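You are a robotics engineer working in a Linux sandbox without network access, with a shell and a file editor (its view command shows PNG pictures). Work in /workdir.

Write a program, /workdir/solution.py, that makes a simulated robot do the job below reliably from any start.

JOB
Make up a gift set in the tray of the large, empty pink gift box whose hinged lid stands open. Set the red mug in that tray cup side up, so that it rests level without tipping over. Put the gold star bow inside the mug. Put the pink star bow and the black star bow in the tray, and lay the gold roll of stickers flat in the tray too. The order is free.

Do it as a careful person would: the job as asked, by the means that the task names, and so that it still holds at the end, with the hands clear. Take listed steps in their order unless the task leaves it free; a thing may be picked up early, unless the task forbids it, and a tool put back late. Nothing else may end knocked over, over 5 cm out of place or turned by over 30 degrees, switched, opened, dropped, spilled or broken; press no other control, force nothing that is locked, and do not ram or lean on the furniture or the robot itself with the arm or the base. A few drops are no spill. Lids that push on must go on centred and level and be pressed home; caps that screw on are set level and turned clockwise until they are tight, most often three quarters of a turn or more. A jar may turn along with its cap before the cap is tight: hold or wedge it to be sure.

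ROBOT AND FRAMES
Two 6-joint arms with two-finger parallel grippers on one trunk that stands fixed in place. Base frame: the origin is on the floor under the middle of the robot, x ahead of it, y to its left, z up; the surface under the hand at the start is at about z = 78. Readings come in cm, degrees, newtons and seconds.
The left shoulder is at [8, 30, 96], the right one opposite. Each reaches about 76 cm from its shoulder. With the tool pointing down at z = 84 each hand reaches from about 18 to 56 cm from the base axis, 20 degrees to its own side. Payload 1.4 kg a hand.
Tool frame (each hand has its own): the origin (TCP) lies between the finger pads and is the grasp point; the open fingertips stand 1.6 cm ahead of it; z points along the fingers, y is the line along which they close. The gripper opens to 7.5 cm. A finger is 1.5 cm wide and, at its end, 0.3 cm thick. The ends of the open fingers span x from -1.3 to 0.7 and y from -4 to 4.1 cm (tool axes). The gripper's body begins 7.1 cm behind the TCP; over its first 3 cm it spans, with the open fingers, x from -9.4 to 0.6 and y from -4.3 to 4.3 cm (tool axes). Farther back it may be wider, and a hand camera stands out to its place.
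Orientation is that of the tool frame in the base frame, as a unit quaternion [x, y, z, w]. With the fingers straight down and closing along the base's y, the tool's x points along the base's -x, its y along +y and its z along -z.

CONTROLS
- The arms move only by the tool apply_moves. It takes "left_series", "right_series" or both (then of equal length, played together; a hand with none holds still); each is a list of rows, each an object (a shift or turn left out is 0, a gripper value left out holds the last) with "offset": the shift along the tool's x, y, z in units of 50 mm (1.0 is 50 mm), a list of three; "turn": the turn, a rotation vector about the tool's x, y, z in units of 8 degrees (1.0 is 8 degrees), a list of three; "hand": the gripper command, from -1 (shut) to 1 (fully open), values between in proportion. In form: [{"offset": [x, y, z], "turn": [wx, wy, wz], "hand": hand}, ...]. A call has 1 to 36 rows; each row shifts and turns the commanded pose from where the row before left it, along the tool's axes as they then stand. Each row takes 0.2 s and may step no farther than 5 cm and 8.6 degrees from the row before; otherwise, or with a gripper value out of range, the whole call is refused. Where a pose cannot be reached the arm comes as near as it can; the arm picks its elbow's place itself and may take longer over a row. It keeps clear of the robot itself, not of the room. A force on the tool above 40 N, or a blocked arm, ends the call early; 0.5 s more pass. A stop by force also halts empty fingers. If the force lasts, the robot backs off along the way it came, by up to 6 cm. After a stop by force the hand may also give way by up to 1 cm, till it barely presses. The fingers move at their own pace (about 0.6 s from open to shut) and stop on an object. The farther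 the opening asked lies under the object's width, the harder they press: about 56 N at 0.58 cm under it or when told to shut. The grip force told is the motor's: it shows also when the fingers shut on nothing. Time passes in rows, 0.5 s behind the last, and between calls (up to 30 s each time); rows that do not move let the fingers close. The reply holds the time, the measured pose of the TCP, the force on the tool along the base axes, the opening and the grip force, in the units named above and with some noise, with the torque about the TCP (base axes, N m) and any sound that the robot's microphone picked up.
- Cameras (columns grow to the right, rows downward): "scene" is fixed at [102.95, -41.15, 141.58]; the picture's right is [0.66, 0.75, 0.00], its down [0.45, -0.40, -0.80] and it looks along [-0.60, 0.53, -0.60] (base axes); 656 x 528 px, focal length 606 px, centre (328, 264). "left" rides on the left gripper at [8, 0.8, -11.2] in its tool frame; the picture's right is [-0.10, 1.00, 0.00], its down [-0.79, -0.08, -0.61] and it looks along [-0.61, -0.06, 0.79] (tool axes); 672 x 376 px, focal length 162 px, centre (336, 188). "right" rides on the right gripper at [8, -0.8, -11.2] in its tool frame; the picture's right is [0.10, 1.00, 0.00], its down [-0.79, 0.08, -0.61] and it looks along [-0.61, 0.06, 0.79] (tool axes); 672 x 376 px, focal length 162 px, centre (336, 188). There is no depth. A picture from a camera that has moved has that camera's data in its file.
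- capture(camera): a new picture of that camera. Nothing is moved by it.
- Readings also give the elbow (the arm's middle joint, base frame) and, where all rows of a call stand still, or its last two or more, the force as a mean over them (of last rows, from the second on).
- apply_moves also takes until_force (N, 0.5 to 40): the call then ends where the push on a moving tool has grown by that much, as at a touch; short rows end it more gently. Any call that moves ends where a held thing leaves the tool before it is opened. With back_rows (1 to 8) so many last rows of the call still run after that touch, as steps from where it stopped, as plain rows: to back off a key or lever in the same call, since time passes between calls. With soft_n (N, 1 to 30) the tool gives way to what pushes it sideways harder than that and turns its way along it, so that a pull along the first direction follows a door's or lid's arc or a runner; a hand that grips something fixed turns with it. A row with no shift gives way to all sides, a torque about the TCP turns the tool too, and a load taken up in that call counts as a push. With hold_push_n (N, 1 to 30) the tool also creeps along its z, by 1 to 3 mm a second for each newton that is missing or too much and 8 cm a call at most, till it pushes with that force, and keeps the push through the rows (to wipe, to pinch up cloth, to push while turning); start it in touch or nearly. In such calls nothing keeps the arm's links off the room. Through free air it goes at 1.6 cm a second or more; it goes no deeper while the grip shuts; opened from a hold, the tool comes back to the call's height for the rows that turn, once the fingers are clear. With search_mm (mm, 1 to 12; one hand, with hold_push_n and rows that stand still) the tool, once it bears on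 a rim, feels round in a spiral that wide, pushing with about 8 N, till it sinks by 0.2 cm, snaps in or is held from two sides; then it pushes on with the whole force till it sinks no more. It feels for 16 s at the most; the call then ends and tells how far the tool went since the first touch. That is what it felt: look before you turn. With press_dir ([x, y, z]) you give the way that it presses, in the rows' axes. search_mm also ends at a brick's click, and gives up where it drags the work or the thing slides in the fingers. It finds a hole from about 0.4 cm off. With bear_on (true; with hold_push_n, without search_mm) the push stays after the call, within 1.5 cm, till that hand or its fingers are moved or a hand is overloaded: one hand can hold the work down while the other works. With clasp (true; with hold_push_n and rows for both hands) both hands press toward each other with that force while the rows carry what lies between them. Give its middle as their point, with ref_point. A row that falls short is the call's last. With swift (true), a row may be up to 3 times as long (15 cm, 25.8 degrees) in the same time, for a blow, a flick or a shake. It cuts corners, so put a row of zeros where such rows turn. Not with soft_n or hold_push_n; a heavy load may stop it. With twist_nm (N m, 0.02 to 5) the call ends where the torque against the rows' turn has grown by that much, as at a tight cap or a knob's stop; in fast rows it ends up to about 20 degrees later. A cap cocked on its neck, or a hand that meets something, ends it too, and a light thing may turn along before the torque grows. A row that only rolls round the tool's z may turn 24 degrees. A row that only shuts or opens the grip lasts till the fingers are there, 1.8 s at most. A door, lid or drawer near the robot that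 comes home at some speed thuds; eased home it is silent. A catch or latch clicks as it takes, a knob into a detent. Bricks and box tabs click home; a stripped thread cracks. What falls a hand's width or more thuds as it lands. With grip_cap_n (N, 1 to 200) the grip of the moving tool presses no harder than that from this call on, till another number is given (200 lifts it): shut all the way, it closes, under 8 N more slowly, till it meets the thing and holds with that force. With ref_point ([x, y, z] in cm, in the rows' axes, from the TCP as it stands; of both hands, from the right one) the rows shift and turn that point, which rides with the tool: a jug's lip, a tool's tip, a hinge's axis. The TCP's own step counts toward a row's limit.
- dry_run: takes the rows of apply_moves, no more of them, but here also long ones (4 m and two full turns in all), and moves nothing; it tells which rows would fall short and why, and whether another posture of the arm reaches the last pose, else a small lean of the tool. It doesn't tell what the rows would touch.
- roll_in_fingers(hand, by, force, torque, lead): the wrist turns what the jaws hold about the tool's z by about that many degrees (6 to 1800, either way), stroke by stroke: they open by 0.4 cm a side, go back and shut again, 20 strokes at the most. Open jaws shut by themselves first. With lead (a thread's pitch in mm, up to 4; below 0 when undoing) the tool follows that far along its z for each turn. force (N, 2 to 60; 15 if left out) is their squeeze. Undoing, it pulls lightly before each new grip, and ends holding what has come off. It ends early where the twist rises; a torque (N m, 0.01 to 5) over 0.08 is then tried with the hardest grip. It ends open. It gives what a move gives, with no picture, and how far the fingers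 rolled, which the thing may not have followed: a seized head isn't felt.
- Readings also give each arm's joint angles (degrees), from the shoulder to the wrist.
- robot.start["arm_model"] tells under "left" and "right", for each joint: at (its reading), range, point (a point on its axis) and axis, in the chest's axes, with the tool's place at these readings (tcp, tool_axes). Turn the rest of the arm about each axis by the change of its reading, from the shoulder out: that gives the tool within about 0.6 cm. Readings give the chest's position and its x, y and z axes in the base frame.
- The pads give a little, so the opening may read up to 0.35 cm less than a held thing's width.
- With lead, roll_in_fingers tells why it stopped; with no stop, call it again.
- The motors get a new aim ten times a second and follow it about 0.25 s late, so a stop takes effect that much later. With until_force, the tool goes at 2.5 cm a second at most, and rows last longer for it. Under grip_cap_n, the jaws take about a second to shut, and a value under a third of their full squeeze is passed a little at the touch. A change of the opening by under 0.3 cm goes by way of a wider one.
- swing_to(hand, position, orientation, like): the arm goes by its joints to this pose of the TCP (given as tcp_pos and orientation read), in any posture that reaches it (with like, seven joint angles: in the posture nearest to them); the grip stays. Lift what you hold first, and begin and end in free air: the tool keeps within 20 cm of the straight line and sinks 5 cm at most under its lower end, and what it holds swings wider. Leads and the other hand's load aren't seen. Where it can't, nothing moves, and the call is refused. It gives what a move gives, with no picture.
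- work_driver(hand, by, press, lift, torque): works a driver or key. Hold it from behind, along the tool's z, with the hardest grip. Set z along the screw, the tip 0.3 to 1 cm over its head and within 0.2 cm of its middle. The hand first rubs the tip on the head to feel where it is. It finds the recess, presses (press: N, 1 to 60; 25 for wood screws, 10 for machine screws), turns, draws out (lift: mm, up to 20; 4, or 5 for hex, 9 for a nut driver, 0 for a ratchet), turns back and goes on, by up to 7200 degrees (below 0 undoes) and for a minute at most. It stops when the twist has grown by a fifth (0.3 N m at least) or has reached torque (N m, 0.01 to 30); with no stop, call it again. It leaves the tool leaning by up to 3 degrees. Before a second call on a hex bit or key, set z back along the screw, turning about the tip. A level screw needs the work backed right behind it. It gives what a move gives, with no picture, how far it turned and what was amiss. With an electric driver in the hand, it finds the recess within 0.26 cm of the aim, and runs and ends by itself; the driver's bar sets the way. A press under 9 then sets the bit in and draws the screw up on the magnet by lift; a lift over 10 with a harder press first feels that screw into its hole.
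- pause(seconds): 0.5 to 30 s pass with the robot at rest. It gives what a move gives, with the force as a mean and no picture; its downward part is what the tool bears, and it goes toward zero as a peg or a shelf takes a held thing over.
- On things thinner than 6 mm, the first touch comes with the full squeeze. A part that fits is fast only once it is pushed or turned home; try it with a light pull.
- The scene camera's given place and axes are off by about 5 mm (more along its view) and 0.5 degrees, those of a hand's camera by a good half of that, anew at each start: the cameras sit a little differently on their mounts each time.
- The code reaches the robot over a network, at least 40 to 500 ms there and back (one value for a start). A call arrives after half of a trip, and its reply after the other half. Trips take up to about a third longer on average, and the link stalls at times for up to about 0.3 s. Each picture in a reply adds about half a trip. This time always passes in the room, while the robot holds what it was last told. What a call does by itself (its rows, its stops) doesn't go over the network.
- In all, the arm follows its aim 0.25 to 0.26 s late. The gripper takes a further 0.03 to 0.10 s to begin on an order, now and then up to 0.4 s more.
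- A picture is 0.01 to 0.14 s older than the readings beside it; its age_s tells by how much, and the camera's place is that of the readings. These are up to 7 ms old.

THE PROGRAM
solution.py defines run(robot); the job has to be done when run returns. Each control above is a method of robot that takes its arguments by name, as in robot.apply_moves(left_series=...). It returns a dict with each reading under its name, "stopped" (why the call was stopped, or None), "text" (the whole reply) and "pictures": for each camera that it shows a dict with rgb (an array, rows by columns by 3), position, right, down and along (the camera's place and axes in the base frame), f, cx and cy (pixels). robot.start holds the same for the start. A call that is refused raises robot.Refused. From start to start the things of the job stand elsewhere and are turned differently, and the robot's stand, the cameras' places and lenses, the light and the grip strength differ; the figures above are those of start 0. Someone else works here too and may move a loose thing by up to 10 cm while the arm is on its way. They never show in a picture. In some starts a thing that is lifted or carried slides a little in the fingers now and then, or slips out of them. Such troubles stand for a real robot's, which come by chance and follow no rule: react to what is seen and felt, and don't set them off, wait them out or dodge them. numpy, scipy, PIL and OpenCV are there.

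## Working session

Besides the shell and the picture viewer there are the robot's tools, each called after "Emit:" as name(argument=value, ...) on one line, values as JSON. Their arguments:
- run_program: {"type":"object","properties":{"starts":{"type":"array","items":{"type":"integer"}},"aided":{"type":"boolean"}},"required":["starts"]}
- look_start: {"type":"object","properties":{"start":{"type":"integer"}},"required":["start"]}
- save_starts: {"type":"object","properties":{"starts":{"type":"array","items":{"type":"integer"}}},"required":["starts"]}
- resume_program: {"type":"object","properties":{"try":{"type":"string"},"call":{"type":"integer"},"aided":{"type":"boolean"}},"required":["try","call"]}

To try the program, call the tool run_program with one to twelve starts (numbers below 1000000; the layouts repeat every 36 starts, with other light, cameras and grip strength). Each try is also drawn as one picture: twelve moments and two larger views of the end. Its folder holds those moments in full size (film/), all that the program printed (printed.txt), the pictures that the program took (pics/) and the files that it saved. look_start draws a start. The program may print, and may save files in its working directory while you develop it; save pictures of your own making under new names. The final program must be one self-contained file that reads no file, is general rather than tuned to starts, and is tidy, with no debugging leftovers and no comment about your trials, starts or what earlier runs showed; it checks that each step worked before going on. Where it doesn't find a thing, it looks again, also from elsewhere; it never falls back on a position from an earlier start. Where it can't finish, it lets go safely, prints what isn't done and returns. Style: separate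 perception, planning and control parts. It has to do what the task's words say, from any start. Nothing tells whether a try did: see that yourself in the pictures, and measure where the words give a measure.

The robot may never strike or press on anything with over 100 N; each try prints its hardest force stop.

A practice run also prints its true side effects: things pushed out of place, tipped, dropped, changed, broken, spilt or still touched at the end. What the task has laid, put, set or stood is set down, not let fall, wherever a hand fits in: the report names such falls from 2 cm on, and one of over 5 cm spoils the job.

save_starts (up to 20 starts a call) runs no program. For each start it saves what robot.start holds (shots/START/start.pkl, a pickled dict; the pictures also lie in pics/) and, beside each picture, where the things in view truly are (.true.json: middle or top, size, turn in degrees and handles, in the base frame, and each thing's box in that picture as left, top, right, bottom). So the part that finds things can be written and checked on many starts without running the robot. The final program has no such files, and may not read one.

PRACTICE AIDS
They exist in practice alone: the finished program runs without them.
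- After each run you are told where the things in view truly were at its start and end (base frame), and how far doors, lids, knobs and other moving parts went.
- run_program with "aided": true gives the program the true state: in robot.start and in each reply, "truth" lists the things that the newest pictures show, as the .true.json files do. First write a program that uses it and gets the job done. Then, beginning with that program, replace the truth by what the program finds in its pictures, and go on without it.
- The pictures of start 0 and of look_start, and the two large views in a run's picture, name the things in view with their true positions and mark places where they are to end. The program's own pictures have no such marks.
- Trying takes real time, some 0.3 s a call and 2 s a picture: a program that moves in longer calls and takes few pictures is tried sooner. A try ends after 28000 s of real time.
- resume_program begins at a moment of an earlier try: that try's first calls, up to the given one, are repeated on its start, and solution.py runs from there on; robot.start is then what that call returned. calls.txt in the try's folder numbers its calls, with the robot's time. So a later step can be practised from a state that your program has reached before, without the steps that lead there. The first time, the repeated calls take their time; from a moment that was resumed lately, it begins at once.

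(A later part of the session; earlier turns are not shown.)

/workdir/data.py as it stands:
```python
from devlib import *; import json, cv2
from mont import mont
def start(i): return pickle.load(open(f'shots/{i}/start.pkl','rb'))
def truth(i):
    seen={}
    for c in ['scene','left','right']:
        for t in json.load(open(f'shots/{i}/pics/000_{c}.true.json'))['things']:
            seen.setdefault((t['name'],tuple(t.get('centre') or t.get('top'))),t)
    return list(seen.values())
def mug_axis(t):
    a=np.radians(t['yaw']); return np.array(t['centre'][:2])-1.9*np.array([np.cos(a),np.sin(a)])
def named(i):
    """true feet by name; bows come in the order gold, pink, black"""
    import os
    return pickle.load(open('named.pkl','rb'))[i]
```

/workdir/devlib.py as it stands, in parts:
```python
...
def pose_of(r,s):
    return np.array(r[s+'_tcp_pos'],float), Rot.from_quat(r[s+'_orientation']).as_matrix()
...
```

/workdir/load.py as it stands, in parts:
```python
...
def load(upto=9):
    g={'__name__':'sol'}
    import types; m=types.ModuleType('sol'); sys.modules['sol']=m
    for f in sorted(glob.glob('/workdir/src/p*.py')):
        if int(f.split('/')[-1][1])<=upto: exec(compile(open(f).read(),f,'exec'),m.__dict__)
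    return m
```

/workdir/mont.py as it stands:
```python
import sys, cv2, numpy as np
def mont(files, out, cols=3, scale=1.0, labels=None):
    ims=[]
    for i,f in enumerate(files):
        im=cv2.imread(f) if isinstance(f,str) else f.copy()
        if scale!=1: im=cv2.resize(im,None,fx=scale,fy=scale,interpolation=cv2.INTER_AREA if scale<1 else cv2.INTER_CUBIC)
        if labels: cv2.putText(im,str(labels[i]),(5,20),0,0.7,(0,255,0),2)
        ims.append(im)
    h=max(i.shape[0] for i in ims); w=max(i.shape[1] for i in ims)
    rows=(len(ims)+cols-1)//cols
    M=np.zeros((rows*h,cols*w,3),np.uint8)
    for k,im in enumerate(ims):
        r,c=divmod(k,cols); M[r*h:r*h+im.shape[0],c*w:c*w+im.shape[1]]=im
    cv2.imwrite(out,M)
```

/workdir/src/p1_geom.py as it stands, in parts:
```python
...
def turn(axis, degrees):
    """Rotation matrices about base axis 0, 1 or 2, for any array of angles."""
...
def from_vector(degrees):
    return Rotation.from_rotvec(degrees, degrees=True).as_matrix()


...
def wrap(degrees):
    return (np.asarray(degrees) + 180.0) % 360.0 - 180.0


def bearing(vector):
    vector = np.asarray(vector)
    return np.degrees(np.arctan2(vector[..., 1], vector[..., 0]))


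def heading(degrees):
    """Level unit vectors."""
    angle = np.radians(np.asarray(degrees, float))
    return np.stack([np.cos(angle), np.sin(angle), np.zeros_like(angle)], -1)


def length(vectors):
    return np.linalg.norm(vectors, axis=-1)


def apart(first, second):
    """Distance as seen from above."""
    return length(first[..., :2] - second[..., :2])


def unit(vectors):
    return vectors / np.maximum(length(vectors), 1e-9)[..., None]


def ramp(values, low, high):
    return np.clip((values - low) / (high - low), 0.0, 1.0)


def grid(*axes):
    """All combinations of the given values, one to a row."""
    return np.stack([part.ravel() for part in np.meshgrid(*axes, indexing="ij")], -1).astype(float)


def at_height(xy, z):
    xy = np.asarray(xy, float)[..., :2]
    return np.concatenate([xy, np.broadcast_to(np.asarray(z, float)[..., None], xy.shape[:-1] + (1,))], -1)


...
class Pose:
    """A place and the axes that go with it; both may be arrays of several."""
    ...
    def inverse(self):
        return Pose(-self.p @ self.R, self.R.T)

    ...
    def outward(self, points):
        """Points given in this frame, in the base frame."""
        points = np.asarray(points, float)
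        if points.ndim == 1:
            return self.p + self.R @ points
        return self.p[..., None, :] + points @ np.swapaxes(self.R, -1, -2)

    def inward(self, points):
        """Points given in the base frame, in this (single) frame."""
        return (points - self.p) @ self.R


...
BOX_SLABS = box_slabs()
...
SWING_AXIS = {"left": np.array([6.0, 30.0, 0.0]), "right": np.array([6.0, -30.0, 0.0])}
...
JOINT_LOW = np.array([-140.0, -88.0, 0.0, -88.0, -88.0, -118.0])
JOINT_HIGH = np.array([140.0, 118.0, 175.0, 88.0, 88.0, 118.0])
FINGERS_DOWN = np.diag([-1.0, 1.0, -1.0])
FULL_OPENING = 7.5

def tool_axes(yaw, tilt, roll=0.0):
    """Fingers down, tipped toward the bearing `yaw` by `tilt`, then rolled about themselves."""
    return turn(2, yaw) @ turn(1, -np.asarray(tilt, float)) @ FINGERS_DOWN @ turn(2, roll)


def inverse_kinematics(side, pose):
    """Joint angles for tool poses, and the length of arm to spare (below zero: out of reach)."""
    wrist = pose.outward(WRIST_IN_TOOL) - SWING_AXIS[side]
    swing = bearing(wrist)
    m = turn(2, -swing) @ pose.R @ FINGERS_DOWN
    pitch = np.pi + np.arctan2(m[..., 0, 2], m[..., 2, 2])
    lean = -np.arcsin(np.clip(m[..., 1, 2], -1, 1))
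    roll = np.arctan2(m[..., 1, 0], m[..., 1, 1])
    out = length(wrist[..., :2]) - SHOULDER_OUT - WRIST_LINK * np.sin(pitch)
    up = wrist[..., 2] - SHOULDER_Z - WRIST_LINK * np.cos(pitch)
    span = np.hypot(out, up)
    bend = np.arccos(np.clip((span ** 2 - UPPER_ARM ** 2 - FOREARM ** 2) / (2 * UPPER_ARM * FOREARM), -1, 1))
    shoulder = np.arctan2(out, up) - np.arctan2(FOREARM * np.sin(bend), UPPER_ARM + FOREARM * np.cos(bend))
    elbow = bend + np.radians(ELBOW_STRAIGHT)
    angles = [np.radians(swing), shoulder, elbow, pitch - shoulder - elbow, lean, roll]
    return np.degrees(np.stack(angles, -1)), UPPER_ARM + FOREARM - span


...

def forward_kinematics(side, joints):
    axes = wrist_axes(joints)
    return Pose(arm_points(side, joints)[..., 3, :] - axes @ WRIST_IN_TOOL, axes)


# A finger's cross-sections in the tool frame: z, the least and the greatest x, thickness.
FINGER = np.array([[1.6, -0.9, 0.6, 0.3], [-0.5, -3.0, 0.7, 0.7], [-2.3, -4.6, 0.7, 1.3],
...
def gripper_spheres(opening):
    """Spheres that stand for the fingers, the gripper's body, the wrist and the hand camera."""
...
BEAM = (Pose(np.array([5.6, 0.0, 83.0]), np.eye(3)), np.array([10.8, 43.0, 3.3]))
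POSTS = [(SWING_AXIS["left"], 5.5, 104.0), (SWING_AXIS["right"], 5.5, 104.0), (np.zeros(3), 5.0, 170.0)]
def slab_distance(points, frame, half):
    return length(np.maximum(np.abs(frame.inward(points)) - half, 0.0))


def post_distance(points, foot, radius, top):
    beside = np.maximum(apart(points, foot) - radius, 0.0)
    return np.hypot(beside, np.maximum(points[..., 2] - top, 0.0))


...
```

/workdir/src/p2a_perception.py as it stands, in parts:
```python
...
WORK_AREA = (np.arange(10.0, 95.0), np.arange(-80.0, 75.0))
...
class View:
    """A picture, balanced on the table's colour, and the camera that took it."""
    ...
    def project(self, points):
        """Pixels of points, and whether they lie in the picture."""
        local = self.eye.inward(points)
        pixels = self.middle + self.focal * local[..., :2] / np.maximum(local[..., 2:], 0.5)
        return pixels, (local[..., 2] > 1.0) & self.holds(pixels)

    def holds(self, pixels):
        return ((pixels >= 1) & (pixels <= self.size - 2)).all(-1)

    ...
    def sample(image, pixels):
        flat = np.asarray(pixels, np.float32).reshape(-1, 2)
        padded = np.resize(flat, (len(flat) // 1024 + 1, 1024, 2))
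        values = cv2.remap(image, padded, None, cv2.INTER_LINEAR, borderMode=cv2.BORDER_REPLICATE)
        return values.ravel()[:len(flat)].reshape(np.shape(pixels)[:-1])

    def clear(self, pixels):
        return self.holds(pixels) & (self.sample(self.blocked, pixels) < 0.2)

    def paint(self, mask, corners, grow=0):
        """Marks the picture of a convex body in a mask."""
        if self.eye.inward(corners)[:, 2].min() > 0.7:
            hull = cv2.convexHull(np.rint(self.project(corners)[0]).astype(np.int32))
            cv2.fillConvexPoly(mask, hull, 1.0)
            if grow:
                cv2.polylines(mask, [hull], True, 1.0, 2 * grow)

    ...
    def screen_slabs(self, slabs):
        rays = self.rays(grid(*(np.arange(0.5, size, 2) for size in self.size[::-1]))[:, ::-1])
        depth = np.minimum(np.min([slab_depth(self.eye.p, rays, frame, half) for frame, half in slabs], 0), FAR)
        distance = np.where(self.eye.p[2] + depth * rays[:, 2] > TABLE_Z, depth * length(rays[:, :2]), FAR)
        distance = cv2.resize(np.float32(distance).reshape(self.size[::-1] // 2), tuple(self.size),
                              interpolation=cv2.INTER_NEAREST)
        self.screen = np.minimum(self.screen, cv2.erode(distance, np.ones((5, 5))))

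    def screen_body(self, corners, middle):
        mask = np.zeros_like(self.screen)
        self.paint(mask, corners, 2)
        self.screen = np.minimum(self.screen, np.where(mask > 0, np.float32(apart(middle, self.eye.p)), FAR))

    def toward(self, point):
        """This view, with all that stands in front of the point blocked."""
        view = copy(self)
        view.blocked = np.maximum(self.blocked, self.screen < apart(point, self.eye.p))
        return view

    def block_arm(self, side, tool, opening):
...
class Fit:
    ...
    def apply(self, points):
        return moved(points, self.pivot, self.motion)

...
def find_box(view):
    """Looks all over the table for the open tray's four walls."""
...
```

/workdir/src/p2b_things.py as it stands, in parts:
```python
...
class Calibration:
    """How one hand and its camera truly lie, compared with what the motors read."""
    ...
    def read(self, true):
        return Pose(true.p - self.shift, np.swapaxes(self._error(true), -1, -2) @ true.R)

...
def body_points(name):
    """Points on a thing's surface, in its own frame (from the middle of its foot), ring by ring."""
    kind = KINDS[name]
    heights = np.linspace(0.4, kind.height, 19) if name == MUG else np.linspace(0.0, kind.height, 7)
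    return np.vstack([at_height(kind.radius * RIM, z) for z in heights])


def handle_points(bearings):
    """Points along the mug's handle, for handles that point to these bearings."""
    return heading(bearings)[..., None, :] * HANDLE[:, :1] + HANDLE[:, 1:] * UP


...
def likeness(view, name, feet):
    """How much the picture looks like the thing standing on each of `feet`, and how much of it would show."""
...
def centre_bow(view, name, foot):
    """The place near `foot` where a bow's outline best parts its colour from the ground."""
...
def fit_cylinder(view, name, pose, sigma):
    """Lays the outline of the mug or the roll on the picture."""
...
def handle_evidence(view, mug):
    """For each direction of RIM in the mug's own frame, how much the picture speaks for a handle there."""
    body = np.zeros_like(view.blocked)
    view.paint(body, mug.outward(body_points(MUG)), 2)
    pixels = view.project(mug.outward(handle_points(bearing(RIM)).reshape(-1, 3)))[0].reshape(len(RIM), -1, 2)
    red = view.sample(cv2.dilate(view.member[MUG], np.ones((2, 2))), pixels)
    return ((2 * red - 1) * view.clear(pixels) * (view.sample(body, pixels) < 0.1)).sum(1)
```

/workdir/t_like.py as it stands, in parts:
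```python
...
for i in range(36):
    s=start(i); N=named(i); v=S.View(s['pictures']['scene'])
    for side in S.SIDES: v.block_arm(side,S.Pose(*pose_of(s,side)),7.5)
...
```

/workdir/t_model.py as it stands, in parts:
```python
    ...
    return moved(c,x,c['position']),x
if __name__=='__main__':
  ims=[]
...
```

```bash
cd /workdir && python - <<'EOF'
p='/workdir/src/p1_geom.py'; s=open(p).read()
a=s.index('def tool_axes'); b=s.index('def inverse_kinematics')
s=s[:a]+'''def tool_axes(yaw, tilt, bank=0.0):
    """Fingers down, tipped toward the bearing `yaw` by `tilt`; with no bank they close along a level line."""
    return turn(2, yaw) @ turn(1, -np.asarray(tilt, float)) @ turn(0, bank) @ FINGERS_DOWN


def tool_angles(axes):
    """The yaw, tilt and bank of `tool_axes`."""
    return Rotation.from_matrix(axes @ FINGERS_DOWN).as_euler("ZYX", degrees=True) * [1, -1, 1]


'''+s[b:]
a=s.index('def forward_kinematics'); b=s.index("# A finger's cross-sections")
s=s[:a]+s[b:]
open(p,'w').write(s)
p='/workdir/src/p2a_perception.py'; s=open(p).read()
s=s.replace('''    def screen_body(self, corners, middle):''','''    def screen_body(self, corners):''').replace('np.float32(apart(middle, self.eye.p))','np.float32(apart(corners, self.eye.p).min())')
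open(p,'w').write(s)
EOF
cat > src/p2c_world.py <<'EOF'


# ---- What is known of the table ------------------------------------------------------

TRAY, TABLE = "tray", "table"
CELL = 0.5
CELLS = at_height(grid(*(np.arange(axis[0], axis[-1], CELL) for axis in WORK_AREA)), TABLE_Z).reshape(
    len(np.arange(WORK_AREA[0][0], WORK_AREA[0][-1], CELL)), -1, 3)
CLOSE_RANGE, HAND_RANGE = 30.0, 48.0


class World:
    """The box, the things and the free table, as last seen."""

    def __init__(self):
        self.box = None
        self.things = {}                   # name: pose of the middle of its foot
        self.handle = np.zeros(len(RIM))   # evidence for the handle's direction in the mug's own frame
        self.held = None
        self.bow_in_mug = False
        self.decoys = {name: [] for name in KINDS}
        self.clutter = np.full(CELLS.shape[:2], 0.5, np.float32)

    def in_tray(self, points, margin=0.0):
        return (np.abs(self.box.inward(points)[..., :2]) < BOX_HALF - BOX_WALL - margin).all(-1)

    def on_ground(self, points):
        return at_height(points, TABLE_Z + TRAY_FLOOR * self.in_tray(at_height(points, TABLE_Z)))

    def is_done(self, name):
        if name == GOLD_BOW:
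            return self.bow_in_mug
        return name in self.things and bool(self.in_tray(self.things[name].p, KINDS[name].radius - 1.0))

    def undone(self):
        return [name for name in (GOLD_BOW, ROLL, PINK_BOW, BLACK_BOW, MUG) if not self.is_done(name)]

    def handle_bearings(self):
        """The directions, in the mug's own frame, that its handle may have."""
        best = self.handle.max()
        return bearing(RIM[self.handle >= best - 1.5 - 0.3 * max(best, 0.0)])

    def clutter_at(self, points, clutter=None):
        cells = (points[..., :2] - CELLS[0, 0, :2]) / CELL
        return View.sample(self.clutter if clutter is None else clutter, cells[..., ::-1])

    def observe(self, view, from_hand):
        """Takes in what a picture shows; its camera must be placed in the same frame as the box."""
        view.screen_slabs([(self.box @ frame, half) for frame, half in BOX_SLABS] + [BEAM])
        for foot, radius, top in POSTS:
            view.screen_body(np.vstack([at_height(foot + radius * RIM[::9], z) for z in (BEAM[0].p[2], top)]))
        for name in KINDS:
            if name == self.held or (name == GOLD_BOW and self.bow_in_mug):
                continue
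            self._track(view, name, from_hand)
            if name in self.things:
                self._cover(view, name)
        self._map_clutter(view, from_hand)

    def _track(self, view, name, from_hand):
        feet = self.on_ground(CELLS[::2, ::2].reshape(-1, 3))
        pixels, seen = view.project(feet + UP * min(KINDS[name].height / 2, 3.0))
        seen &= view.sample(cv2.dilate(view.member[name], np.ones((7, 7))), pixels) > 0.4
        if from_hand:
            seen &= apart(feet, view.eye.p) < HAND_RANGE
        feet = feet[seen]
        score = likeness(view, name, feet)[0] if len(feet) else np.zeros(0)
        close = from_hand & (apart(feet, view.eye.p) < CLOSE_RANGE)
        for decoy in self.decoys[name]:
            score -= 0.5 * (apart(feet, decoy) < 3.0) * ~close

        known = self.things.get(name)
        in_sight = False
        if known is not None:
            away = apart(known.p, view.eye.p)
            in_sight = (likeness(view, name, known.p[None])[1][0] > 0.8
                        and (not from_hand or away < CLOSE_RANGE) and (name != MUG or away > 7.0))
            score += np.where(apart(feet, known.p) < 2.5, 0.3, 0.0 if in_sight else -0.2)

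        for _ in range(3):
            if not len(feet) or score.max() < 0.6:
                break
            best = score.argmax()
            pose = self._refine(view, name, feet[best], close[best])
            if pose is not None:
                self._note(name, pose, close[best])
                return
            score[apart(feet, feet[best]) < 3.0] = 0.0
        if in_sight and (not len(feet) or not (apart(feet, known.p) < 2.5).any()
                         or likeness(view, name, feet[apart(feet, known.p) < 2.5])[0].max() < 0.3):
            del self.things[name]
            if from_hand:
                self.decoys[name].append(known.p)

    @staticmethod
    def _refine(view, name, foot, close):
        view = view.toward(foot)
        if name in BOWS:
            return Pose(centre_bow(view, name, foot), np.eye(3))
        fit = fit_cylinder(view, name, Pose(foot, np.eye(3)), (0.01, 0.01, 0.01, 0.8, 0.8, 0.25 if close else 0.01))
        return Pose(fit.apply(foot), np.eye(3)) if fit.share > 0.55 else None

    def _note(self, name, pose, close):
        known = self.things.get(name)
        if known is None or apart(pose.p, known.p) > 2.5:
            self.things[name] = pose
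            if name == MUG:
                self.handle[:] = 0.0
        elif close:
            self.things[name] = Pose(pose.p, known.R)
        self.last_seen = pose

    def _cover(self, view, name):
        """Hides a known thing from the search for the others."""
        pose = self.things[name]
        if name == MUG:
            self.handle = 0.8 * self.handle + handle_evidence(view.toward(pose.p), pose)
        mask = np.zeros_like(view.screen)
        view.paint(mask, pose.outward(body_points(name)), 2)
        for other in BOWS:
            view.member[other] = view.member[other] * (1 - mask)
        view.screen_body(pose.outward(body_points(name)))

    def _map_clutter(self, view, from_hand):
        bare = (view.light > 0.5) & (np.abs(view.redness) < 0.12) & (np.abs(view.yellowness) < 0.25)
        pixels, seen = view.project(CELLS)
        away = apart(CELLS, view.eye.p)
        seen &= view.clear(pixels) & (view.sample(view.screen, pixels) > away)
        if from_hand:
            seen &= away < 2.0 * (view.eye.p[2] - TABLE_Z)
        self.clutter[seen] = view.sample(cv2.dilate(np.float32(~bare), np.ones((2, 2))), pixels)[seen]
EOF
cat > src/p3_planning.py <<'EOF'


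# ======================================================================================
# Planning
# ======================================================================================

@dataclass(frozen=True)
class Handling:
    """How the fingers take a thing."""
    tip_height: float   # of the fingertips over the thing's foot
    approach: float     # opening on the way down
    widths: tuple       # openings that tell that it is held
    release: float      # opening to let go
    force: float
    slant: float        # how far off level it may be set down


HANDLING = {
    MUG: Handling(7.0, 3.2, (0.15, 1.8), 2.4, 200.0, 0.0),
    ROLL: Handling(0.9, FULL_OPENING, (5.7, 6.8), FULL_OPENING, 30.0, 15.0),
    **{bow: Handling(0.4, FULL_OPENING, (4.2, 5.5), 6.0, 25.0, 30.0) for bow in BOWS},
}
GRIP_POINT = np.array([-0.3, 0.0, 0.6])
FINGERTIPS = np.array([[-0.9, 0.0, 1.6], [0.6, 0.0, 1.6]])
TILTS = np.array([-15.0, 0, 10, 20, 30, 35, 40, 45, 50, 55, 60, 65, 70, 75])
YAWS = np.array([-90.0, -60, -40, -20, 0, 20, 40, 60, 90])
TRAVEL_Z = 91.5
RELAY_COST = 1.5


@dataclass
class Grip:
    """A thing in the fingers."""
    name: str
    pose: Pose     # of the thing, in the tool frame
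    rim: int       # which side of the mug is pinched
    width: float

    def spheres(self):
        kind = KINDS[self.name]
        rings = [at_height((kind.radius - 0.9) * RIM[::9], z) for z in np.arange(0.9, kind.height, 3.8)]
        return np.column_stack([self.pose.outward(np.vstack(rings)), np.full(8 * len(rings), 0.9)])


@dataclass
class Move:
    """One hand takes one thing to a spot in the tray, on the table or over the mug."""
    name: str
    side: str
    axes: np.ndarray
    rim: int
    goal: str
    spot: np.ndarray
    cost: float


# ---- Room and reach ------------------------------------------------------------------

def handle_spheres(bearings):
    points = handle_points(bearings[np.unique(np.linspace(0, len(bearings) - 1, 8).astype(int))])
    points = points[:, [0, 2, 3, 5]].reshape(-1, 3)
    return np.column_stack([points, np.full(len(points), 0.7)])


def room(world, points, ignore=()):
    """The distance from points to the nearest thing, wall or part of the robot's stand."""
    points = np.asarray(points, np.float32)
    distance = slab_distance(points, *BEAM)
    for frame, half in BOX_SLABS:
        distance = np.minimum(distance, slab_distance(points, world.box @ frame, half))
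    posts = POSTS + [(pose.p, KINDS[name].radius, pose.p[2] + KINDS[name].height)
                     for name, pose in world.things.items() if name not in ignore]
    if MUG in world.things and world.held != MUG and "handle" not in ignore:
        points_on_handle = world.things[MUG].outward(handle_spheres(world.handle_bearings())[:, :3])
        posts += [(point, 0.6, point[2] + 0.6) for point in points_on_handle.reshape(-1, 4, 3)[:, :3].reshape(-1, 3)]
    low, high = points.reshape(-1, 3).min(0), points.reshape(-1, 3).max(0)
    for foot, radius, top in posts:
        if apart(np.clip(foot, low, high), foot) < radius + 9.0:
            distance = np.minimum(distance, post_distance(points, foot, radius, top))
    return distance


def clearance(world, poses, spheres, ignore=()):
    """The least gap round spheres that ride on the tool. The table counts for those behind the fingers."""
    centres = poses.outward(spheres[:, :3])
    gap = room(world, centres, ignore)
    gap = np.where(spheres[:, 2] < -5.0, np.minimum(gap, centres[..., 2] - TABLE_Z - 0.3), gap)
    return (gap - spheres[:, 3]).min(-1)


def gap_cost(gap):
    return np.where(gap < 0.4, np.inf, 3.0 * ramp(gap, 2.6, 0.4) ** 2)


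def reach_cost(calibration, poses):
    joints, spare = inverse_kinematics(calibration.side, calibration.read(poses))
    margin = np.minimum(joints - JOINT_LOW, JOINT_HIGH - joints).min(-1)
    cost = 1.5 * ramp(spare, 3.5, 0.3) ** 2 + ramp(margin, 10.0, 0.0) ** 2
    return np.where((spare < 0.3) | (margin < 0.0), np.inf, cost)


# ---- Poses at a thing ----------------------------------------------------------------

def rim_sides(name):
    return np.array([1, -1] if name == MUG else [0])


def grasp_pose(name, foot, axes, rim):
    """The tool with these axes about a thing that stands on `foot`; the mug is pinched at its rim."""
    beside = (KINDS[MUG].radius - MUG_WALL / 2) * np.asarray(rim)[..., None] * axes[..., 1]
    height = foot[..., 2] + HANDLING[name].tip_height - (axes[..., 2, :] @ FINGERTIPS.T).min(-1)
    return Pose(at_height(foot + beside - axes @ GRIP_POINT, height), axes)


def setting_pose(grip, foot, axes):
    """The tool with about these axes where the held thing, or a fingertip, just meets the level of `foot`."""
    kind = KINDS[grip.name]
    if grip.name == MUG:
        axes = from_vector(np.degrees(np.cross(axes @ grip.pose.R[:, 2], UP))) @ axes
    lowest = (np.vstack([grip.pose.outward(kind.radius * RIM), FINGERTIPS]) @ axes[2]).min()
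    middle = axes @ grip.pose.outward(UP * min(kind.height / 2, 1.5))
    return Pose(at_height(foot - middle, foot[2] - lowest), axes)


def above(world, poses, feet):
    """Where the tool comes down from: high enough to look, and to lift a thing over the tray's wall."""
    rise = np.where(world.in_tray(feet) & (feet[..., 2] < TABLE_Z + 2), BOX_HEIGHT + 1.8, 3.0)
    return Pose(at_height(poses.p, np.maximum(poses.p[..., 2] + rise, TRAVEL_Z)), poses.R)


def rate_poses(world, calibration, name, feet, opening, ignore):
    """The tool's axes and their cost for a thing on each of `feet`, indexed [foot, yaw, tilt, rim side]."""
    rims = rim_sides(name)
    feet = feet[:, None, None, None]
    yaw = bearing(feet - SWING_AXIS[calibration.side]) + YAWS[:, None, None] + 0 * rims
    poses = grasp_pose(name, feet, tool_axes(yaw, TILTS[:, None]), rims)
    tops = above(world, poses, feet)
    cost = np.zeros(poses.p.shape[:-1]) + ((TILTS[:, None] - 20) / 40) ** 2 + 0.6 * (YAWS[:, None, None] / 60) ** 2
    cost[inverse_kinematics(calibration.side, poses)[1] < -2.5] = np.inf
    alive = np.isfinite(cost)
    cost[alive] += np.maximum(reach_cost(calibration, poses[alive]), reach_cost(calibration, tops[alive]))
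    alive = np.isfinite(cost)
    if alive.any():
        cost[alive] += gap_cost(clearance(world, poses[alive], gripper_spheres(opening), ignore))
    if name != MUG and alive.any():
        swept = grid((-1.0, 0.5), np.linspace(-1, 1, 9) * (opening / 2 + 0.4), (1.4,))
        soiled = world.clutter_at(poses[alive].outward(swept[np.abs(swept[:, 1]) > KINDS[name].radius]))
        on_table = np.broadcast_to(~world.in_tray(feet) & (feet[..., 2] < TABLE_Z + 2), alive.shape)
        cost[alive] += 2.0 * soiled.mean(-1) * on_table[alive]
    return poses.R, cost


class Landings:
    """The ways in which one hand can set a thing down on each of several spots."""

    def __init__(self, world, calibration, name, spots, goal):
        self.name, self.spots = name, spots
        ignore = (name, MUG, "handle") if MUG in (name, goal) else (name,)
        self.axes, self.cost = rate_poses(world, calibration, name, spots, HANDLING[name].release, ignore)
        if goal != MUG:
            gap = room(world, spots + UP, ignore) - KINDS[name].radius
            self.cost += gap_cost(gap - 0.4)[:, None, None, None]
        if name == MUG:
            points = spots[:, None, None] + handle_points(bearing(RIM))[:, [2, 3, 5]]
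            cost = gap_cost(room(world, points, ignore).min(-1) - 1.0)
            turns = np.rint(world.handle_bearings() / 5).astype(int)
            self.handle_cost = np.max([np.roll(cost, -k, 1) for k in turns], 0)

    def given(self, tool, rim, thing):
        """The cost [spot, yaw, tilt] for a thing with the axes `thing` that a tool with the axes `tool` holds."""
        side = list(rim_sides(self.name)).index(rim)
        yaw, tilt, _ = tool_angles(tool)
        slant = np.abs(TILTS - tilt) / (HANDLING[self.name].slant + 2.6)
        cost = self.cost[..., side] + np.where(slant > 1, np.inf, slant ** 2 * (self.name != MUG))
        if self.name == MUG:
            turned = bearing(thing[:, 0]) + bearing(self.axes[:, :, 0, side, :, 1]) - 90.0 - yaw
            index = np.rint(turned / 5).astype(int) % len(RIM)
            cost = cost + np.take_along_axis(self.handle_cost, index, 1)[..., None]
        return cost


# ---- Choosing moves ------------------------------------------------------------------

def goal_spots(world, name, goal):
    """Places for a thing's foot: over the mug's mouth, on the tray's floor or on bare table."""
    radius = KINDS[name].radius
    if goal == MUG:
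        return world.things[MUG].outward(UP * KINDS[MUG].height)[None]
    if goal == TRAY:
        limits = BOX_HALF - BOX_WALL - radius - 0.9
        spots = grid(*(np.linspace(-limit, limit, int(limit / 0.7) + 1) for limit in limits))
        return world.box.outward(at_height(spots, TRAY_FLOOR))
    spots = at_height(grid(np.arange(24.0, 66.0, 3.0), np.arange(-51.0, 52.0, 3.0)), TABLE_Z)
    size = 2 * int((radius + 2.0) / CELL) + 1
    near = cv2.dilate(world.clutter, cv2.getStructuringElement(cv2.MORPH_ELLIPSE, (size, size)))
    free = (world.clutter_at(spots, near) < 0.3) & ~world.in_tray(spots)
    return spots[free & (room(world, spots + UP, (name,)) > radius + 2.0)]


def rate_picks(world, calibration, name):
    ignore = (name,)
    axes, cost = rate_poses(world, calibration, name, world.things[name].p[None], HANDLING[name].approach, ignore)
    return axes[0], cost[0]


def direct_moves(world, calibration, landings, goal):
    """For each spot of `landings`, the best move of this hand that brings the thing there."""
    name = landings.name
    moves = [Move(name, calibration.side, None, 0, goal, spot, np.inf) for spot in landings.spots]
    axes, costs = rate_picks(world, calibration, name)
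    for index in map(tuple, np.argwhere(np.isfinite(costs))):
        rim = rim_sides(name)[index[2]]
        totals = costs[index] + landings.given(axes[index], rim, world.things[name].R).min((1, 2))
        for move, total in zip(moves, totals):
            if total < move.cost:
                move.axes, move.rim, move.cost = axes[index], rim, total
    return moves


def cheapest(moves):
    return min(moves, key=lambda move: move.cost)


def routes(world, calibrations, name):
    """The spots where a thing may end, and for each the first move of the best way there.

    That way is one move, or two with a stop on the table where the hand or the grip changes.
    """
    goal = MUG if name == GOLD_BOW else TRAY
    spots = goal_spots(world, name, goal)
    landings = [Landings(world, calibration, name, spots, goal) for calibration in calibrations]
    ways = [direct_moves(world, calibration, landing, goal) for calibration, landing in zip(calibrations, landings)]
    stops = goal_spots(world, name, TABLE)
    if len(stops) and cheapest(sum(ways, [])).cost > 0.5 + RELAY_COST:
        halts = [Landings(world, calibration, name, stops, TABLE) for calibration in calibrations]
        firsts = [cheapest(pair) for pair in zip(*(direct_moves(world, calibration, halt, TABLE)
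                                                   for calibration, halt in zip(calibrations, halts)))]
        arrival = np.array([move.cost for move in firsts])
        slant = np.abs(TILTS - TILTS[:, None]) / (HANDLING[name].slant + 2.6)
        for halt, landing in zip(halts, landings):
            retake = arrival[:, None] + halt.cost.min((1, 3))
            onward = (retake.min(0)[:, None] + np.where(slant > 1, np.inf, slant ** 2)
                      + landing.cost.min((1, 3))[:, None, :]).min(2)
            ways.append([replace(firsts[retake[:, costs.argmin()].argmin()], cost=costs.min() + RELAY_COST)
                         for costs in onward])
    return spots, [cheapest(options) for options in zip(*ways)]


def share_tray(plans):
    """Gives each thing a spot of its own; returns the index of that spot by name."""
    names = sorted(plans, key=lambda name: -KINDS[name].radius)
    chosen, totals = np.zeros((1, 0), int), np.zeros(1)
    for count, name in enumerate(names):
        spots, moves = plans[name]
        cost = totals[:, None] + np.minimum([move.cost for move in moves], 100.0)
        for k, other in enumerate(names[:count]):
            gap = apart(plans[other][0][chosen[:, k], None], spots) - KINDS[name].radius - KINDS[other].radius
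            cost += np.minimum(gap_cost(gap - 1.0), 30.0) + (other == MUG) * ramp(gap, 5.0, 2.0)
        best = np.argsort(cost, axis=None)[:3000]
        earlier, spot = np.unravel_index(best, cost.shape)
        chosen, totals = np.column_stack([chosen[earlier], spot]), cost.ravel()[best]
    return dict(zip(names, chosen[0]))


def plan_move(world, calibrations, names):
    """The next move for the first of these things that can be moved well, or None."""
    moves = []
    if GOLD_BOW in names and MUG in world.things:
        moves.append(routes(world, calibrations, GOLD_BOW)[1][0])
        if moves[0].cost < 8.0:
            return moves[0]
    plans = {name: routes(world, calibrations, name) for name in names if name != GOLD_BOW}
    spots = share_tray(plans)
    moves += [plans[name][1][spots[name]] for name in plans]
    moves = [move for move in moves if np.isfinite(move.cost)]
    return next((move for move in moves if move.cost < 8.0), cheapest(moves) if moves else None)


def plan_landing(world, calibration, grip, tool, goal, wish):
    """The foot's place and the tool's pose for setting down what is held, near the spot `wish`; or None."""
    spots = goal_spots(world, grip.name, goal)
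    if goal != MUG and wish is not None:
        spots = np.vstack([wish, spots])
    if not len(spots):
        return None
    landings = Landings(world, calibration, grip.name, spots, goal)
    level = from_vector(np.degrees(np.cross(tool.R @ grip.pose.R[:, 2], UP))) @ tool.R
    cost = landings.given(level, grip.rim, level @ grip.pose.R)
    if wish is not None:
        cost = cost + 0.4 * apart(spots, wish)[:, None, None]
    spot, yaw, tilt = np.unravel_index(cost.argmin(), cost.shape)
    if not np.isfinite(cost[spot, yaw, tilt]):
        return None
    axes = landings.axes[spot, yaw, tilt, list(rim_sides(grip.name)).index(grip.rim)]
    return spots[spot], setting_pose(grip, spots[spot], axes)


# ---- Ways through the air ------------------------------------------------------------

def plan_travel(world, calibration, start, goal, spheres):
    """A way from one raised pose to another that swings round the shoulder and rises as it must; or None."""
    axis = SWING_AXIS[calibration.side]
    ends = []
    for pose in (start, goal):
        swing, (yaw, tilt, bank) = bearing(pose.p - axis), tool_angles(pose.R)
        ends.append([swing, apart(pose.p, axis), pose.p[2], wrap(yaw - swing), tilt, bank])
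    progress = np.linspace(0.0, 1.0, 61)
    best, best_cost = None, np.inf
    for height, ease, pull in grid((0.0, 94.0, 97.0, 100.0), (0.1, 0.35), (0.0, 6.0, -6.0)):
        middle = np.minimum(ramp(progress, 0.0, ease), ramp(progress, 1.0, 1.0 - ease))
        along = ramp(progress, 0.1, 0.9) if height and ease < 0.2 else progress
        swing, radius, z, yaw, tilt, bank = (ends[0] + along[:, None] * np.subtract(ends[1], ends[0])).T
        z = z + middle * np.maximum(height - z, 0.0)
        radius = radius - pull * np.sin(np.pi * along)
        path = Pose(at_height(axis + radius[:, None] * heading(swing), z), tool_axes(swing + yaw, tilt, bank))
        inner = path[4:-4]
        cost = np.minimum(reach_cost(calibration, inner), 20.0).mean()
        gap = clearance(world, path, spheres, (world.held,))
        if gap.min() < min(0.5, gap[0] - 0.1, gap[-1] - 0.1):
            continue
        cost += 10.0 * (ramp(gap, 3.5, 0.0) ** 2).mean() + 0.02 * length(np.diff(path.p, axis=0)).sum()
        if cost < best_cost:
            best, best_cost = path, cost
    return best


def parking_pose(side, swing):
    """The hand drawn up and swung out to its own side."""
    swing = swing if side == "left" else -swing
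    return Pose(at_height(SWING_AXIS[side] + 36.0 * heading(swing), 97.0), tool_axes(swing, 20.0))


def plan_viewpoint(world, calibration, point, height):
    """A pose from which the hand's camera looks down on a point from about this height over it; or None."""
    swing = bearing(point - SWING_AXIS[calibration.side])
    ahead, z, yaw, tilt = grid(np.arange(-24.0, 19.0, 3.0), np.arange(92.0, 113.0, 4.0), YAWS[::2], TILTS[1:]).T
    axes = tool_axes(swing + yaw, tilt)
    places = at_height(point + ahead[:, None] * heading(swing), z) - np.sin(np.radians(yaw))[:, None] * (
        (axes @ calibration.mount.p) @ heading(swing + 90.0))[:, None] * 0.0
    poses = Pose(places, axes)
    eyes = poses @ calibration.mount
    sight = point - eyes.p
    local = unit(np.einsum("nij,ni->nj", eyes.R, sight))
    cost = (np.degrees(np.arctan2(length(sight[:, :2]), -sight[:, 2])) / 12) ** 2 + ((sight[:, 2] + height) / 10) ** 2
    cost[(local[:, 1] > -0.2) | (local[:, 2] < 0.7)] = np.inf
    cost += reach_cost(calibration, poses) + 0.5 * (yaw / 60) ** 2
    alive = np.isfinite(cost)
    if alive.any():
        cost[alive] += gap_cost(clearance(world, poses[alive], gripper_spheres(FULL_OPENING)) - 2.0)
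    return poses[cost.argmin()] if np.isfinite(cost.min()) else None
EOF
cat > t_plan.py <<'EOF'
from data import *; from load import load
import sys
S=load(3); np.set_printoptions(suppress=True,linewidth=200)
def world_of(i):
    s=start(i); N=named(i); W=S.World(); v=S.View(s['pictures']['scene'])
    for side in S.SIDES: v.block_arm(side,S.Pose(*pose_of(s,side)),7.5)
    W.box=S.find_box(v); W.observe(v,False)
    err={n[:6]:(S.apart(W.things[n].p,N[n]).round(1) if n in W.things else None) for n in S.KINDS}
    hb=S.wrap(W.handle_bearings()-N['handle']); 
    W.box=S.Pose(S.at_height(N['box'][0],78),S.turn(2,N['box'][1]))
    W.things={n:S.Pose(N[n],np.eye(3)) for n in S.KINDS}; W.handle=10.0*(np.abs(S.wrap(S.bearing(S.RIM)-N['handle']))<6)
    return W,err,hb
if __name__=='__main__':
  for i in map(int,sys.argv[1:]):
    W,err,hb=world_of(i); C=[S.Calibration(s) for s in S.SIDES]; t0=time.time()
    print(i,{k:None if v is None else float(v) for k,v in err.items()},len(hb),hb.min().round(),hb.max().round())
    for step in range(12):
        if not W.undone(): break
        m=S.plan_move(W,C,[n for n in W.undone()])
        if m is None: print('   STUCK',W.undone()); break
        c=C[S.SIDES.index(m.side)]; th=W.things[m.name]; g=S.grasp_pose(m.name,th.p,m.axes,m.rim)
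        grip=S.Grip(m.name,g.inverse()@th,m.rim,5); W.held=m.name; del W.things[m.name]
        L=S.plan_landing(W,c,grip,g,m.goal,m.spot)
        if L is None: print('   NO LANDING',m); break
        spot,p=L; sph=np.vstack([S.gripper_spheres(5),grip.spheres()])
        path=S.plan_travel(W,c,S.above(W,g,th.p),S.above(W,p,spot),sph)
        rel=lambda P: (S.wrap(S.tool_angles(P.R)[:2]-[S.bearing(P.p-S.SWING_AXIS[m.side]),0])).round().astype(int)
        print(f"   {m.name[:9]:9s} {m.side:5s} {th.p[:2].round()} {rel(g)} -> {m.goal[:5]:5s} {spot[:2].round()} {rel(p)} cost {m.cost:.1f} path",None if path is None else (path.p[:,2].max().round(1),S.clearance(W,path,sph).min().round(1)))
        W.held=None
        if m.goal==S.MUG: W.bow_in_mug=True
        else: W.things[m.name]=S.Pose(spot,S.turn(2,S.bearing((p@grip.pose).R[:,0])))
    print('   t',round(time.time()-t0,1))
EOF
python t_plan.py 0 3 14 2>&1 | sed 's/np.float64//g'
```

```text
0 {'red mu': 0.8, 'gold r': 0.9, 'gold s': None, 'pink s': 0.7, 'black ': 0.8} 4 -10.0 5.0
   gold star left  [40. 42.] [40 20] -> red m [58. 21.] [ 0 30] cost 0.7 path ((94.0), (3.2))
   gold roll right [ 49. -19.] [-20  45] -> tray  [68. -5.] [ 0 50] cost 5.5 path ((91.5), (3.9))
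   pink star right [33. 16.] [ 0 30] -> tray  [ 67. -20.] [-20  40] cost 3.2 path ((91.5), (4.3))
   black sta right [30. 27.] [ 0 45] -> tray  [ 69. -12.] [ 0 50] cost 4.8 path ((91.5), (4.5))
   red mug   left  [58. 21.] [24 55] -> tray  [66.  3.] [ 3 55] cost 4.5 path ((100.0), (2.5))
   t 19.6
3 {'red mu': 0.4, 'gold r': 0.5, 'gold s': 0.6, 'pink s': 0.5, 'black ': 1.1} 3 -2.0 8.0
   gold star left  [49. 20.] [-20  45] -> red m [76. 14.] [ 0 70] cost 2.9 path ((93.1), (3.2))
   gold roll right [ 43. -22.] [-41  45] -> tray  [ 73. -22.] [ 0 50] cost 4.8 path ((91.5), (3.9))
   red mug   left  [76. 14.] [-3 65] -> table [39.  9.] [-5 65] cost 7.1 path ((91.5), (3.4))
   red mug   right [39.  9.] [24 60] -> tray  [ 71. -13.] [-17  60] cost 2.4 path ((100.0), (3.0))
   STUCK ['pink star bow', 'black star bow']
   t 21.6
14 {'red mu': 2.2, 'gold r': 0.3, 'gold s': 0.7, 'pink s': 0.7, 'black ': 0.2} 3 0.0 10.0
   gold star left  [49. 24.] [-20  45] -> red m [75.  5.] [ 0 70] cost 3.3 path ((93.1), (3.3))
   gold roll right [ 53. -40.] [ 0 45] -> tray  [ 69. -10.] [-20  50] cost 3.4 path ((91.5), (3.9))
   pink star right [43. 14.] [ 0 35] -> tray  [ 67. -28.] [ 0 40] cost 1.9 path ((91.5), (4.4))
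   black sta right [34. 22.] [ 0 40] -> tray  [ 68. -20.] [ 0 40] cost 2.9 path ((91.5), (4.5))
   red mug   left  [75.  5.] [-3 70] -> table [30.  3.] [-6 70] cost 11.8 path ((100.0), (2.2))
   red mug   right [30.  3.] [ 5 70] -> tray  [ 78. -27.] [ 3 70] cost 4.4 path ((97.0), (3.2))
   t 24.2
```

```bash
cd /workdir && cat > t_map.py <<'EOF'
from t_plan import *
i=int(sys.argv[1]); W,_,_=world_of(i); C=[S.Calibration(s) for s in S.SIDES]
keep=W.things[S.MUG]
for name in (S.PINK_BOW,S.MUG):
  W.things={S.MUG:keep} if name==S.MUG else {}
  spots=S.goal_spots(W,name,S.TRAY); ny=len(np.unique(W.box.inward(spots)[:,1].round(2)))
  for c in C:
    L=S.Landings(W,c,name,spots,S.TRAY); best=L.cost.min((1,2,3)); tl=S.TILTS[L.cost.min((1,3)).argmin(1)]
    if not np.isfinite(best).any(): print(name,c.side,'none'); continue
    print(name,c.side); print('     ',' '.join(f'{y:6.1f}' for y in spots[:ny,1]))
    for r in range(len(spots)//ny):
        b=best[r*ny:(r+1)*ny]
        if np.isfinite(b).any(): print(f'{spots[r*ny+ny//2,0]:5.1f}',' '.join(f'{x:3.1f}/{t:2.0f}' if np.isfinite(x) else '   .  ' for x,t in zip(b,tl[r*ny:])))
EOF
python t_map.py 3
```

```text
pink star bow left none
pink star bow right none
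red mug left
       -25.9  -24.5  -23.1  -21.6  -20.2  -18.8  -17.3  -15.9  -14.5  -13.0  -11.6  -10.2   -8.7   -7.3   -5.8   -4.4   -3.0   -1.5
 69.5    .      .      .      .      .      .      .      .      .      .      .   7.5/75 7.0/75 5.9/70 5.4/70 5.0/70 5.7/70 5.5/70
 71.0    .      .      .      .      .      .      .      .      .      .      .      .      .   4.9/75 4.4/75 3.4/70 3.4/70 5.4/70
 72.5    .      .      .      .      .      .      .      .      .      .      .      .      .      .      .   4.8/75 4.6/75 6.7/75
red mug right
       -25.9  -24.5  -23.1  -21.6  -20.2  -18.8  -17.3  -15.9  -14.5  -13.0  -11.6  -10.2   -8.7   -7.3   -5.8   -4.4   -3.0   -1.5
 69.5 3.3/50 3.4/50 3.4/50 3.4/50 3.5/50 3.5/55 3.5/55 3.5/55 3.5/55 3.6/55 3.7/55 3.7/60 3.7/60 3.8/60 3.9/60 4.0/65 4.1/65 4.2/65
 71.0 3.5/55 1.0/55 1.0/55 1.0/55 1.1/55 1.1/55 1.1/55 1.2/60 1.2/60 1.2/60 1.3/60 1.4/60 1.5/65 1.5/65 1.6/65 1.7/65 1.9/70 4.4/70
 72.5 3.7/55 1.3/55 1.0/60 1.0/60 1.0/60 1.0/60 1.1/60 1.1/60 1.2/60 1.3/65 1.3/65 1.4/65 1.4/65 1.6/65 1.7/70 1.7/70 2.2/70 4.9/70
 74.0 3.8/60 1.4/60 1.1/60 1.2/60 1.3/60 1.3/65 1.3/65 1.3/65 1.4/65 1.5/65 1.6/70 1.6/70 1.7/70 1.8/70 2.0/70 2.3/70 3.0/70 6.7/75
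 75.5 4.0/65 1.6/65 1.4/65 1.4/65 1.4/65 1.5/65 1.6/65 1.7/70 1.8/70 1.9/70 2.0/70 2.3/70 2.5/70 2.9/70 3.6/70 4.1/75 4.7/75    .  
 77.0 5.9/65 3.3/65 3.1/65 3.2/65 3.3/65 3.5/65 3.7/65 4.0/65 4.5/70 4.7/70 5.0/70 5.4/75    .      .      .      .      .      .  
 78.5 9.1/75    .      .      .      .      .      .      .      .      .      .      .      .      .      .      .      .      .  
```

```bash
cd /workdir && cat > t_geo.py <<'EOF'
from t_plan import *
W,_,_=world_of(3); W.things={}; W.box=S.Pose(np.array([77,-30,78.]),np.eye(3))
sp=S.gripper_spheres(6.0)
for h in (0,1,1.5):
  for tilt in (35,40,45,50,55,60):
    x=np.arange(66,82,0.1); feet=np.c_[x,-30+0*x,78.2+h+0*x]; R=S.tool_axes(0*x,tilt+0*x)
    P=S.grasp_pose(S.PINK_BOW,feet,R,0*x); gap=S.clearance(W,P,sp); spare=S.inverse_kinematics('right',P)[1]
    top=S.inverse_kinematics('right',S.Pose(S.at_height(P.p,91.5),R))[1]
    ok=gap>0.5
    print(h,tilt,'z',P.p[0,2].round(1),'x clear',(x[ok].min().round(1),x[ok].max().round(1)) if ok.any() else None,'best gap',gap[x<76].max().round(1),'reach',x[spare>0.3].max().round(1),'top',x[top>0.3].max().round(1))
EOF
python t_geo.py | sed 's/np.float64//g'
```

```text
0 35 z 80.3 x clear ((70.1), (81.9)) best gap 2.6 reach 69.6 top 66.9
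0 40 z 80.2 x clear ((70.9), (81.9)) best gap 2.1 reach 71.7 top 69.1
0 45 z 80.2 x clear ((72.1), (75.0)) best gap 1.7 reach 73.6 top 71.3
0 50 z 80.1 x clear ((72.9), (74.8)) best gap 1.2 reach 75.4 top 73.5
0 55 z 80.0 x clear None best gap -0.1 reach 77.1 top 75.4
0 60 z 79.9 x clear None best gap -1.5 reach 78.5 top 77.3
1 35 z 81.3 x clear ((69.3), (81.9)) best gap 3.4 reach 69.5 top 66.9
1 40 z 81.2 x clear ((70.1), (81.9)) best gap 2.8 reach 71.5 top 69.1
1 45 z 81.2 x clear ((70.9), (76.0)) best gap 2.3 reach 73.5 top 71.3
1 50 z 81.1 x clear ((72.0), (75.5)) best gap 1.8 reach 75.3 top 73.5
1 55 z 81.0 x clear ((73.2), (75.2)) best gap 0.9 reach 77.0 top 75.4
1 60 z 80.9 x clear None best gap -0.5 reach 78.5 top 77.3
1.5 35 z 81.8 x clear ((69.1), (81.9)) best gap 3.7 reach 69.4 top 66.9
1.5 40 z 81.7 x clear ((69.6), (81.9)) best gap 3.2 reach 71.5 top 69.1
1.5 45 z 81.7 x clear ((70.4), (76.7)) best gap 2.6 reach 73.5 top 71.3
1.5 50 z 81.6 x clear ((71.2), (76.0)) best gap 2.1 reach 75.3 top 73.5
1.5 55 z 81.5 x clear ((72.7), (75.4)) best gap 1.4 reach 77.0 top 75.4
1.5 60 z 81.4 x clear None best gap 0.0 reach 78.5 top 77.3
```

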